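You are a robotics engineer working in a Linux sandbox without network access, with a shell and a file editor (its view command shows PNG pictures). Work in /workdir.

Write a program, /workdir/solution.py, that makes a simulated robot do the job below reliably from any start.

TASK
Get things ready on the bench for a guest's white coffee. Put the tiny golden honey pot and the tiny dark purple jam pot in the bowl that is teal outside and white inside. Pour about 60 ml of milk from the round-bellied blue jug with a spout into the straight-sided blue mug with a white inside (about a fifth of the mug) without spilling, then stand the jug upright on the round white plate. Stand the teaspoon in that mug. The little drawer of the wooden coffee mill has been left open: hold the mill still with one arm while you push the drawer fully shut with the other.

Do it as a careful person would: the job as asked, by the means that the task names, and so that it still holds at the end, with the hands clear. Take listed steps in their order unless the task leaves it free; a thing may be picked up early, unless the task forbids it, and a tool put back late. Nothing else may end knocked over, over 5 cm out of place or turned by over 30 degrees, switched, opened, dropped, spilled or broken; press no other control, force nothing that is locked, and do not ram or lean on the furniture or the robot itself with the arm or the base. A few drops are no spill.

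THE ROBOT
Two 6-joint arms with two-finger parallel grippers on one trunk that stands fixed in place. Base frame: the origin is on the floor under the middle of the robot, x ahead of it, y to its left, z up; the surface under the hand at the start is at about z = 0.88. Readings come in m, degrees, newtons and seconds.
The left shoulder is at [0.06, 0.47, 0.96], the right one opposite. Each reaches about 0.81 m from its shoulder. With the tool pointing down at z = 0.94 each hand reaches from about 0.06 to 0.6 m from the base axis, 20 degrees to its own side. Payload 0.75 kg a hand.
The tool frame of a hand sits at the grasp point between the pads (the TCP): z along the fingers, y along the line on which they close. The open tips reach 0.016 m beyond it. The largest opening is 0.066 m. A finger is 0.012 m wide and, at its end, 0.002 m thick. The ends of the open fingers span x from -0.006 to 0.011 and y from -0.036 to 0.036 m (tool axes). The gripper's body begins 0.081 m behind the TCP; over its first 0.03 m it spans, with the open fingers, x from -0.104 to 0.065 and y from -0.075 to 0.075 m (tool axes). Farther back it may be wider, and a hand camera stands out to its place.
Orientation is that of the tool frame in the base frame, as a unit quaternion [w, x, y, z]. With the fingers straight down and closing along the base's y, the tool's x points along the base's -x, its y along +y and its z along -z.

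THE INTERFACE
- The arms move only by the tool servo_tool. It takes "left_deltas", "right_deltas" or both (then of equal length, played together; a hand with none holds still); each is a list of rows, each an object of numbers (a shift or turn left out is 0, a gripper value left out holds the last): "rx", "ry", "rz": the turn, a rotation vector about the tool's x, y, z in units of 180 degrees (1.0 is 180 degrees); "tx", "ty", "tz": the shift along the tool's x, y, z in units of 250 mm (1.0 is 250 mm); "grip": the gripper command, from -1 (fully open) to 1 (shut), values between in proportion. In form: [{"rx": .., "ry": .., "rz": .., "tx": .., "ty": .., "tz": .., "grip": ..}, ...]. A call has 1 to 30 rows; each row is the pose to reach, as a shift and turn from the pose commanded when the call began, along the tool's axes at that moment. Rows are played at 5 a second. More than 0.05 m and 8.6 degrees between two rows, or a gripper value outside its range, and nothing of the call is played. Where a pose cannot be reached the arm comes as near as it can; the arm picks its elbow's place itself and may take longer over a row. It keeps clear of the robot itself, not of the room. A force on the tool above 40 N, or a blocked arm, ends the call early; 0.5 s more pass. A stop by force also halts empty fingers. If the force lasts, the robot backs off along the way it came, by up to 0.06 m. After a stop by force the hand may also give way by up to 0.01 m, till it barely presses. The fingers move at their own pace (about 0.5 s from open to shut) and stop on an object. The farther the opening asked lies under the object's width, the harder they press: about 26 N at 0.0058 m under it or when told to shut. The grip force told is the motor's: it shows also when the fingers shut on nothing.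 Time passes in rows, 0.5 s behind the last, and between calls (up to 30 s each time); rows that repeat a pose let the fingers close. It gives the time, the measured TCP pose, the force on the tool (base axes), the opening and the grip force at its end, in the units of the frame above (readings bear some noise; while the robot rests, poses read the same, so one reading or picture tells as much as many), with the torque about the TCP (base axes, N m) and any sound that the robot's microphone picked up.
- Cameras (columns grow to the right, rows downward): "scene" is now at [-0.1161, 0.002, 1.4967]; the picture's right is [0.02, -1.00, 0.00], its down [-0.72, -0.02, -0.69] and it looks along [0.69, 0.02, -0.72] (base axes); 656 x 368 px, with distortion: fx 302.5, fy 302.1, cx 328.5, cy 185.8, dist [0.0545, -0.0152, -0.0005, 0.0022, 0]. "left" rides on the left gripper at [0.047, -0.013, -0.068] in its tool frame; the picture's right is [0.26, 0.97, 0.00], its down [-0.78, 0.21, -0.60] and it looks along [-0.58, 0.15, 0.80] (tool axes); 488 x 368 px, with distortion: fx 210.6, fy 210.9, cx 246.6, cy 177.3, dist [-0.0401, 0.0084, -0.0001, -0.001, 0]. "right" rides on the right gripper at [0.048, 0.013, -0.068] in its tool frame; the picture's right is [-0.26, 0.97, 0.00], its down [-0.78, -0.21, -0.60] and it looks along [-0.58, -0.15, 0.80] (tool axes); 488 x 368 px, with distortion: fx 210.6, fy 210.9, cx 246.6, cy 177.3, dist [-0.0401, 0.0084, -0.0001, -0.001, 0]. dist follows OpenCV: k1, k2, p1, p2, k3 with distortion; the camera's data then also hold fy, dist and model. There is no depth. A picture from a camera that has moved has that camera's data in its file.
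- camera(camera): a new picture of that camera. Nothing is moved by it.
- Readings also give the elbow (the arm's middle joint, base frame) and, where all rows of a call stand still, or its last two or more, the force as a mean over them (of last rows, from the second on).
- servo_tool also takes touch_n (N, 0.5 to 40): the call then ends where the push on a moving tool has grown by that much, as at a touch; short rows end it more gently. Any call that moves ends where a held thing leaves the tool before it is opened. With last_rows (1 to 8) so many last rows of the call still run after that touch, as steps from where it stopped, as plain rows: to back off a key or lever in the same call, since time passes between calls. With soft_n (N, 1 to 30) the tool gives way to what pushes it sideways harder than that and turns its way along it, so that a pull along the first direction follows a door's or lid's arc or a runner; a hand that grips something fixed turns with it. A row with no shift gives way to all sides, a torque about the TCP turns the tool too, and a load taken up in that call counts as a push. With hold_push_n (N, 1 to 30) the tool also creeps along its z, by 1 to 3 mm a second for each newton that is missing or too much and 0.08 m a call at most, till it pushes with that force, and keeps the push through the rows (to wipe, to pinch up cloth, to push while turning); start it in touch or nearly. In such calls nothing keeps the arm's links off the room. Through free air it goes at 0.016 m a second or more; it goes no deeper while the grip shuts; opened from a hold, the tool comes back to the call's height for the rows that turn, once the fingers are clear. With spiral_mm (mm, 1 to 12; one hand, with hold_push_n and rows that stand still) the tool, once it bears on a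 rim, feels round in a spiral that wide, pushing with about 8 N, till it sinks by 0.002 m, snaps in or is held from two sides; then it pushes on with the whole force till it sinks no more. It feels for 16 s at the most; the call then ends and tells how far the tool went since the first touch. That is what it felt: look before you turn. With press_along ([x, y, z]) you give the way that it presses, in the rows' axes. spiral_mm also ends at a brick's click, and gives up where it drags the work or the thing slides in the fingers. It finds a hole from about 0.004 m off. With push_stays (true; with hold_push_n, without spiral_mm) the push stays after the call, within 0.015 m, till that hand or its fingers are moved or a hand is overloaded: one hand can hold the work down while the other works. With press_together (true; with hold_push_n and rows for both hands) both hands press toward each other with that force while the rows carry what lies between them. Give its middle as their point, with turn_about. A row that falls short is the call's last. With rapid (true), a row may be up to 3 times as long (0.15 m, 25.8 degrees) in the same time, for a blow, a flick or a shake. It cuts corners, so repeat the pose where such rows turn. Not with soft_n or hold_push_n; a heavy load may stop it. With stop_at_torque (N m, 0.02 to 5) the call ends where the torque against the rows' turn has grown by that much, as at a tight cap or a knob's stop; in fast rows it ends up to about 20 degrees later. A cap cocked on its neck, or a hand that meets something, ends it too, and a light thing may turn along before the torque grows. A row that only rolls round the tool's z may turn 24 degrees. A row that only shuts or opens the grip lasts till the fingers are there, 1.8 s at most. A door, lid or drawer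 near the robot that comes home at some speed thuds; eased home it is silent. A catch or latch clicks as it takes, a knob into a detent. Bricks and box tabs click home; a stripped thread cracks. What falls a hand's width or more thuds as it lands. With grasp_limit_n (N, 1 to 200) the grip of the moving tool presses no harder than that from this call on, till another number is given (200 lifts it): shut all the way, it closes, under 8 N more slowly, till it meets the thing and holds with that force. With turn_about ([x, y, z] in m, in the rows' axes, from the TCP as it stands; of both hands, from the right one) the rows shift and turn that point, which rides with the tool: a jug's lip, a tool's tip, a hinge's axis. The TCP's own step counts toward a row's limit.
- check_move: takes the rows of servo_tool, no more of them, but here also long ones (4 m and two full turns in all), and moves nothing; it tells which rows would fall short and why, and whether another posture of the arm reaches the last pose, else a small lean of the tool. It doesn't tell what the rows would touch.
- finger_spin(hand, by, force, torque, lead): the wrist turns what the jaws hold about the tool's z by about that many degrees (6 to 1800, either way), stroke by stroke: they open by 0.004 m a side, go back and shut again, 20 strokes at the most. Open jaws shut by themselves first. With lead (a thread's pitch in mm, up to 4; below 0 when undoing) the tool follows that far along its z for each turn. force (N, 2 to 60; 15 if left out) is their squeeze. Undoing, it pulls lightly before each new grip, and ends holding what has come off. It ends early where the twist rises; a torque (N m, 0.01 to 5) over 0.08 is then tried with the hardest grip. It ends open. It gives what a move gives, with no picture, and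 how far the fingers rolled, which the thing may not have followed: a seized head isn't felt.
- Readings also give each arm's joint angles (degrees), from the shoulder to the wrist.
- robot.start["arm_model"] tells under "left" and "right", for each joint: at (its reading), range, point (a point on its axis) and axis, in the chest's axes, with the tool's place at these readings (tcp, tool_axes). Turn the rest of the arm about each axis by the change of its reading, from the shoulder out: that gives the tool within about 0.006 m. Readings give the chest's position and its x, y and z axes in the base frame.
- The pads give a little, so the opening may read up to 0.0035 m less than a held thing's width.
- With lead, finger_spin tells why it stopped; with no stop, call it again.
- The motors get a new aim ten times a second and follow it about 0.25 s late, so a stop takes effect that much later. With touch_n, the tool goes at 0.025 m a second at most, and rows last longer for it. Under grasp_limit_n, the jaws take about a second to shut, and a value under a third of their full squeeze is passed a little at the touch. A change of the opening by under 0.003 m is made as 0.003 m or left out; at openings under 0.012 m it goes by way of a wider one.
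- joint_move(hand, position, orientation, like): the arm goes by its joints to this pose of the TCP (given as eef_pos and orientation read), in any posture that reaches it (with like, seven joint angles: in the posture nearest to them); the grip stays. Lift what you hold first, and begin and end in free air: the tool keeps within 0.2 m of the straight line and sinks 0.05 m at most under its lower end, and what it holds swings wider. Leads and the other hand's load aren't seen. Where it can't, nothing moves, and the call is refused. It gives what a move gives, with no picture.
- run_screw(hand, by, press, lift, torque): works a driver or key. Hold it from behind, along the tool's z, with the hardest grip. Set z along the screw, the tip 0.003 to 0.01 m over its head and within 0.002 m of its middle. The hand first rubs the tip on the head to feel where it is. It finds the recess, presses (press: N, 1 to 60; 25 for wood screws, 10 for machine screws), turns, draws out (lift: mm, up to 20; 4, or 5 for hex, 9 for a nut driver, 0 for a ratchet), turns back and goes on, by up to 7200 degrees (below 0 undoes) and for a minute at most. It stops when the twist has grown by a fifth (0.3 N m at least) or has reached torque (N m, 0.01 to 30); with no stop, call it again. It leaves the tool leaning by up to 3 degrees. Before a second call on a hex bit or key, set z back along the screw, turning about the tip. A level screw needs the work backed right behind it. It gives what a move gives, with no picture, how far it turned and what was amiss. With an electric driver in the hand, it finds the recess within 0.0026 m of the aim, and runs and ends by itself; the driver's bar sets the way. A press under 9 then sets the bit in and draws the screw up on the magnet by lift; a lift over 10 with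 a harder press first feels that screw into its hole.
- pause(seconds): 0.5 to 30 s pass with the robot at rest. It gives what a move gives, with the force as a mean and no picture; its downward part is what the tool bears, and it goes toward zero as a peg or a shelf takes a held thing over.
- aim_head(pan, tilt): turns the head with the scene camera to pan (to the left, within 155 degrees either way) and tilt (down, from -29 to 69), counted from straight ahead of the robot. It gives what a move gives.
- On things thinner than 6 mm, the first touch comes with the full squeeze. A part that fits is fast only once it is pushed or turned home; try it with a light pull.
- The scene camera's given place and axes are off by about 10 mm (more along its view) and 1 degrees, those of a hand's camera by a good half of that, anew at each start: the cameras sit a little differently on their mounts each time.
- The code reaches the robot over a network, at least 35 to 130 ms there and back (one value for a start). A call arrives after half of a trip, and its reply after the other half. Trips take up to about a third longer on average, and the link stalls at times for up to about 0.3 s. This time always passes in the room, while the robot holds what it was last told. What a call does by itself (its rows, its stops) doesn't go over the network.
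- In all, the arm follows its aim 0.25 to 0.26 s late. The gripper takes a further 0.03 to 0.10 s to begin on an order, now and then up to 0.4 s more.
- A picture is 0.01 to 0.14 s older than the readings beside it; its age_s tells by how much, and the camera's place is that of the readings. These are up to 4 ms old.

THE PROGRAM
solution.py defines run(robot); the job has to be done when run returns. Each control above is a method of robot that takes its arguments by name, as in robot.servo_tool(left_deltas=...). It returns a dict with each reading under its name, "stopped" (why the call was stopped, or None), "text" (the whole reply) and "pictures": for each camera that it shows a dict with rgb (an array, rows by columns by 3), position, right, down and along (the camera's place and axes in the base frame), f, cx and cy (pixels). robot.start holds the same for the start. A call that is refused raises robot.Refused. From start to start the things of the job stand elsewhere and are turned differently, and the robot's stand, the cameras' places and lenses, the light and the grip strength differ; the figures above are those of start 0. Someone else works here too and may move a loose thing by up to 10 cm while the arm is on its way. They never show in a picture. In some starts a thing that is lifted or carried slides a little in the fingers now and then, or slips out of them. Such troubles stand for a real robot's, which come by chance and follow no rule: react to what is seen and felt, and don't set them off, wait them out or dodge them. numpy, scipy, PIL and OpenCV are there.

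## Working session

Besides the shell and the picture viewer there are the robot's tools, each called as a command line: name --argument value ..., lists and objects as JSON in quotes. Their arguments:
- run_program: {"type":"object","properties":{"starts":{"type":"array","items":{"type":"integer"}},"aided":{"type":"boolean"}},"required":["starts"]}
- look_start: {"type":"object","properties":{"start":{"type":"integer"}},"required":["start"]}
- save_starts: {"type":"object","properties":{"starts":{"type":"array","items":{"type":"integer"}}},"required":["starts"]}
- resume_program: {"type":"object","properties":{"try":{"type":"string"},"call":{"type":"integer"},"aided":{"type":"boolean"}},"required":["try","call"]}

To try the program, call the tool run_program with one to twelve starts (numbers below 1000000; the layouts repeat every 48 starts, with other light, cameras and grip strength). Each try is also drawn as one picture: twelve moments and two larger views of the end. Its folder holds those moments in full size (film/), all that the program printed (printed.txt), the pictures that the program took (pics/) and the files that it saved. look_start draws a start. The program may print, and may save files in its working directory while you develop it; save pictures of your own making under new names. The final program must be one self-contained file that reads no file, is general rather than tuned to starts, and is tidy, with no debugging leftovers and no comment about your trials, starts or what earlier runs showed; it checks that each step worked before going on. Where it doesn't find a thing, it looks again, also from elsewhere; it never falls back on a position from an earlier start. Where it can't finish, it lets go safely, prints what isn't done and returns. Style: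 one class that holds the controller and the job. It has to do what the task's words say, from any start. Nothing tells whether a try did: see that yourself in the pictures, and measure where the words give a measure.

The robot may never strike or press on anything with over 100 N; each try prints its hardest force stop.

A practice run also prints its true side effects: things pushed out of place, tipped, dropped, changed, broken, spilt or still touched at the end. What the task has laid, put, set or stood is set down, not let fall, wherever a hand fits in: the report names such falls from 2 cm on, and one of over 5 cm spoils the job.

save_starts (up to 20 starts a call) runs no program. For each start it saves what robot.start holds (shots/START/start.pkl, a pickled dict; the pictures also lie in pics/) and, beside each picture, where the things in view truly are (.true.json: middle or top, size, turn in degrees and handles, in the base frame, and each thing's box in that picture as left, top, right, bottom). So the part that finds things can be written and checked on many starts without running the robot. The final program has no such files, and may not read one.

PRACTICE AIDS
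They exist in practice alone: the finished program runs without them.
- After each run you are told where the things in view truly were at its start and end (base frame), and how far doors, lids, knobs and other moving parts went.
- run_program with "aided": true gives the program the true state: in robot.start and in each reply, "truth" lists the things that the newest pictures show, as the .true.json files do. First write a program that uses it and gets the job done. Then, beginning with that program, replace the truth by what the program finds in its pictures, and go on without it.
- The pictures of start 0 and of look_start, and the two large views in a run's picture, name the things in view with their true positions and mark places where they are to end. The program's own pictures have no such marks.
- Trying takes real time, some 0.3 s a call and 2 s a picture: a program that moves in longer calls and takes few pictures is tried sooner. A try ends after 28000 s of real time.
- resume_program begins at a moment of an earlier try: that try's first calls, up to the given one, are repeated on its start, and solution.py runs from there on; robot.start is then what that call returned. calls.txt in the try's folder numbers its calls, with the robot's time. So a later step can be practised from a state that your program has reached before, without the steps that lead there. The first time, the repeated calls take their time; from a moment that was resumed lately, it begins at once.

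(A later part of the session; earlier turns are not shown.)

View /workdir/runs/063_start302/film.png

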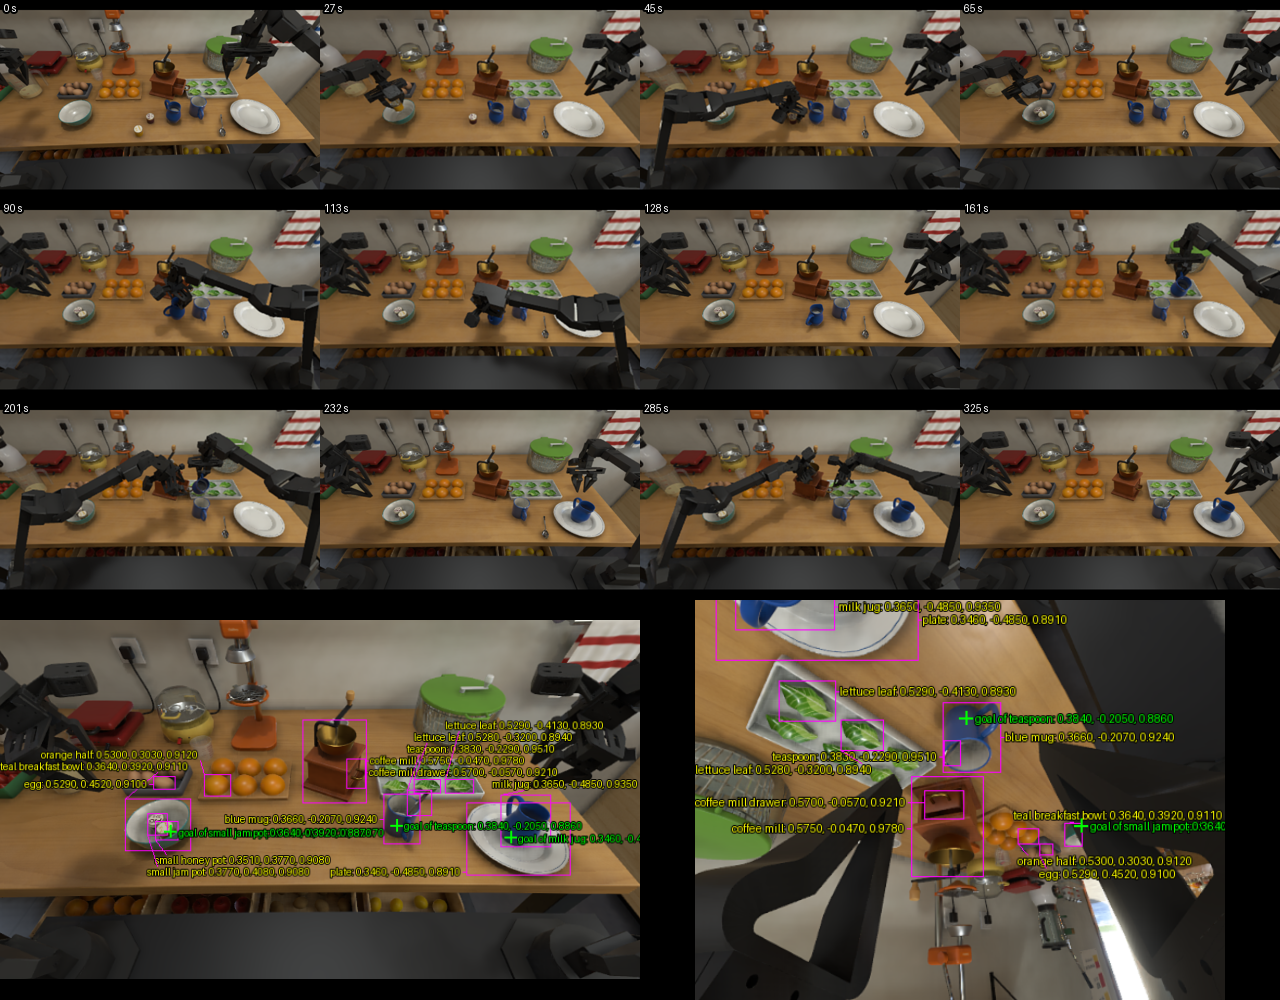

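View /workdir/runs/063_start311/film.png

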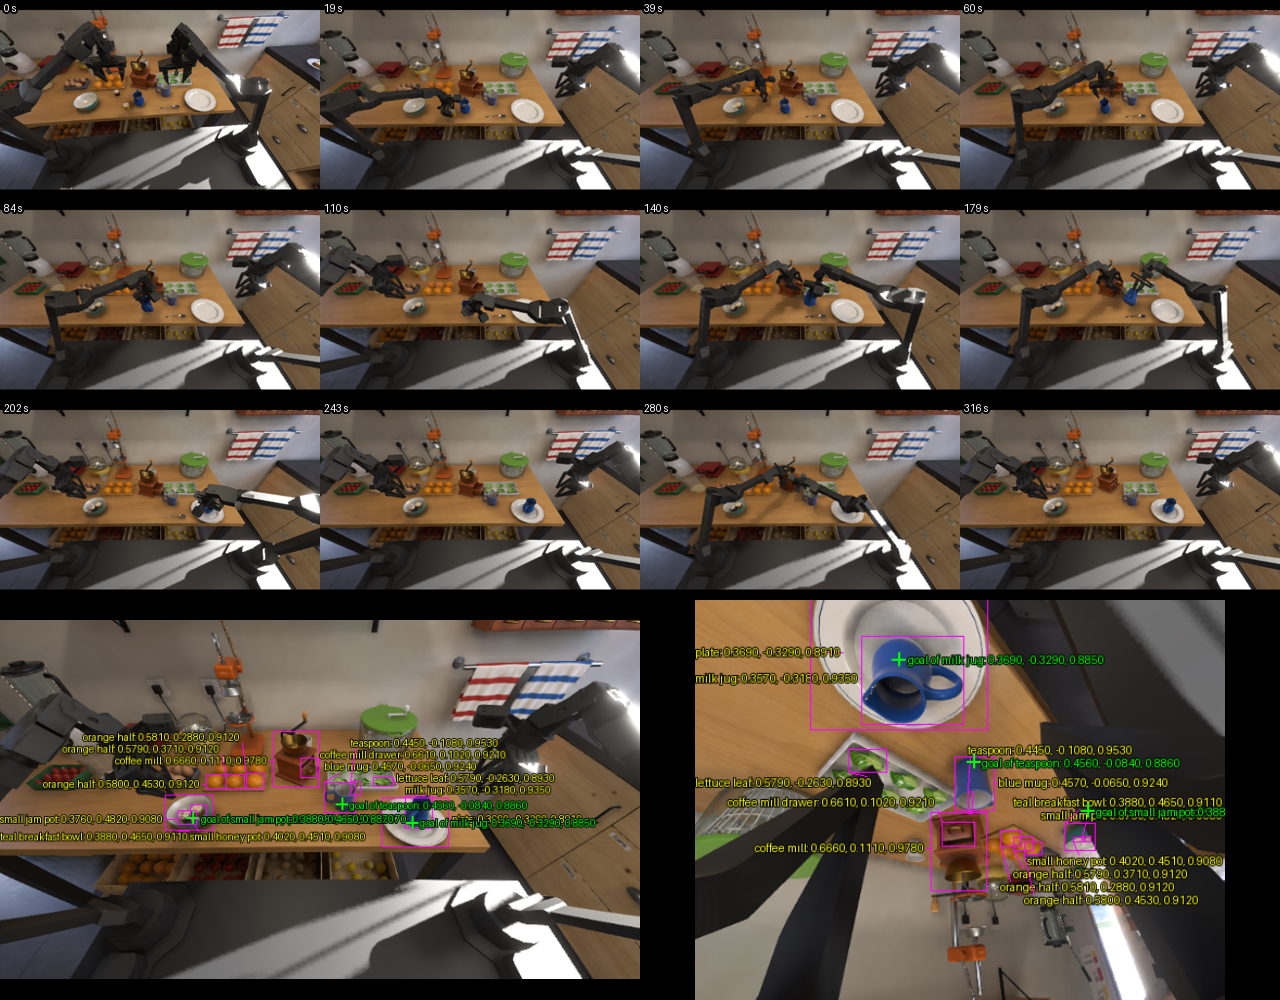

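View /workdir/runs/063_start303/film.png

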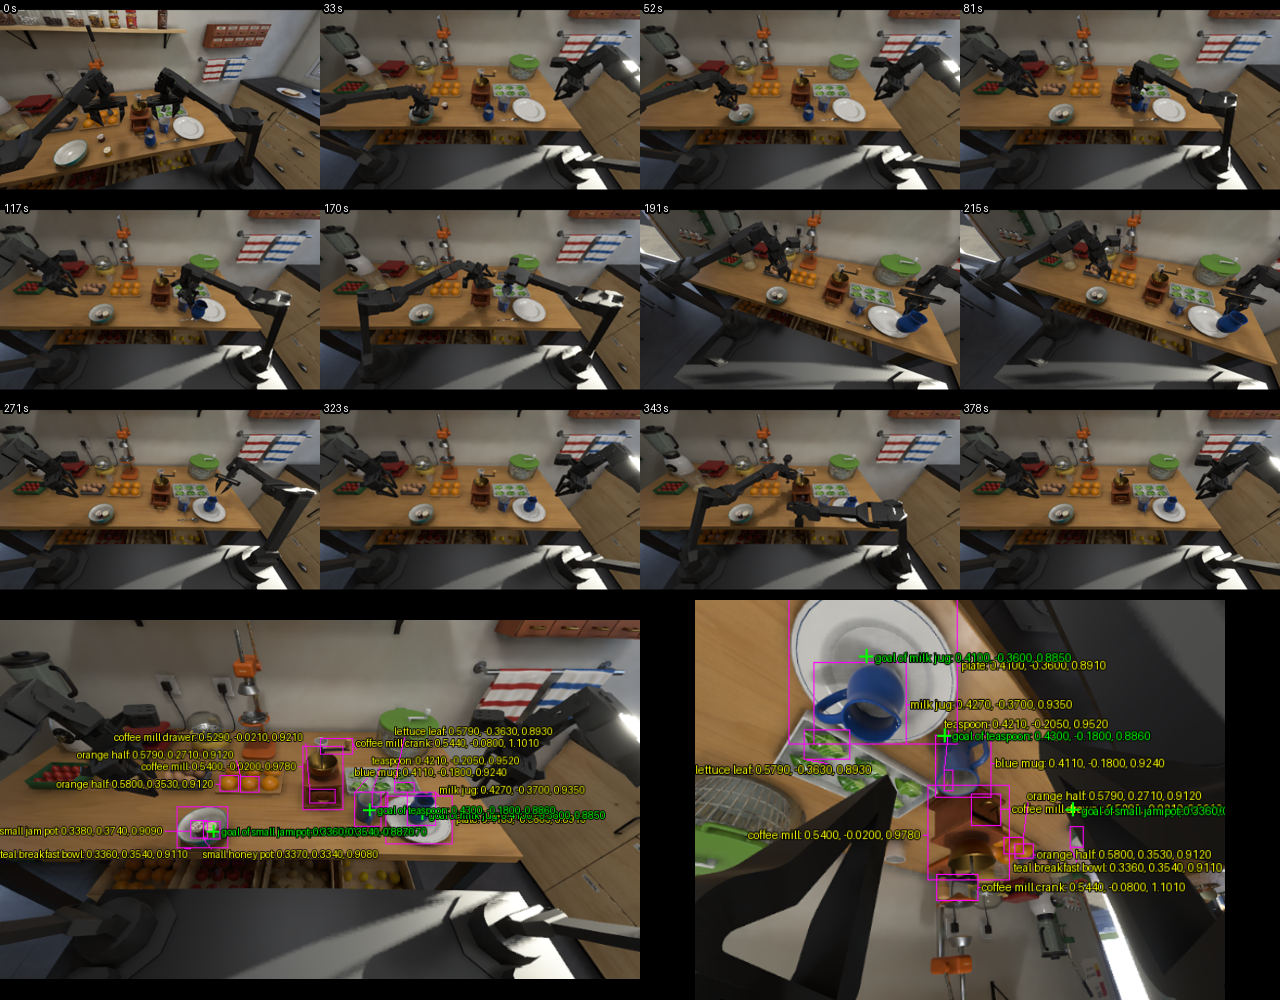

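```bash
cd /workdir; for s in 301 302 303 304 305 306 307 308 309 310 311 312; do echo "== $s"; cat runs/063_start$s/printed.txt | cut -c1-200; cmp runs/063_start$s/solution.py solution.py; done; echo; grep -n -i -E "stop|force" runs/063_start311/calls.txt | cut -c1-220 | head -20; grep -n -i -E "stop|force" runs/063_start303/calls.txt | cut -c1-220 | head -20; grep -n -E "open\(|truth|pickle|imwrite|np\.load|np\.save" solution.py | head
```

```text
== 301
The mug holds about 59 ml of milk.
All done.
== 302
At 108 s: the jug has slid in the fingers.
The mug holds about 56 ml of milk.
All done.
== 303
The mug holds about 56 ml of milk.
At 194 s: cannot find the plate.
At 300 s: the right arm was stopped in row 1 (right hand): the force on the tool passed its limit at 41 N (the readings are from after the stop).
All done.
== 304
The mug holds about 56 ml of milk.
All done.
== 305
At 34 s: the jam is not where it was.
The mug holds about 56 ml of milk.
All done.
== 306
At 53 s: cannot find the jam.
The mug holds about 56 ml of milk.
All done.
== 307
The mug holds about 56 ml of milk.
All done.
== 308
The mug holds about 56 ml of milk.
All done.
== 309
At 34 s: the jam is not where it was.
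At 138 s: the mug is not where it was.
The mug holds about 59 ml of milk.
All done.
== 310
The mug holds about 57 ml of milk.
All done.
== 311
The mug holds about 57 ml of milk.
At 248 s: the mill is not where it was.
All done.
== 312
The mug holds about 59 ml of milk.
All done.
```

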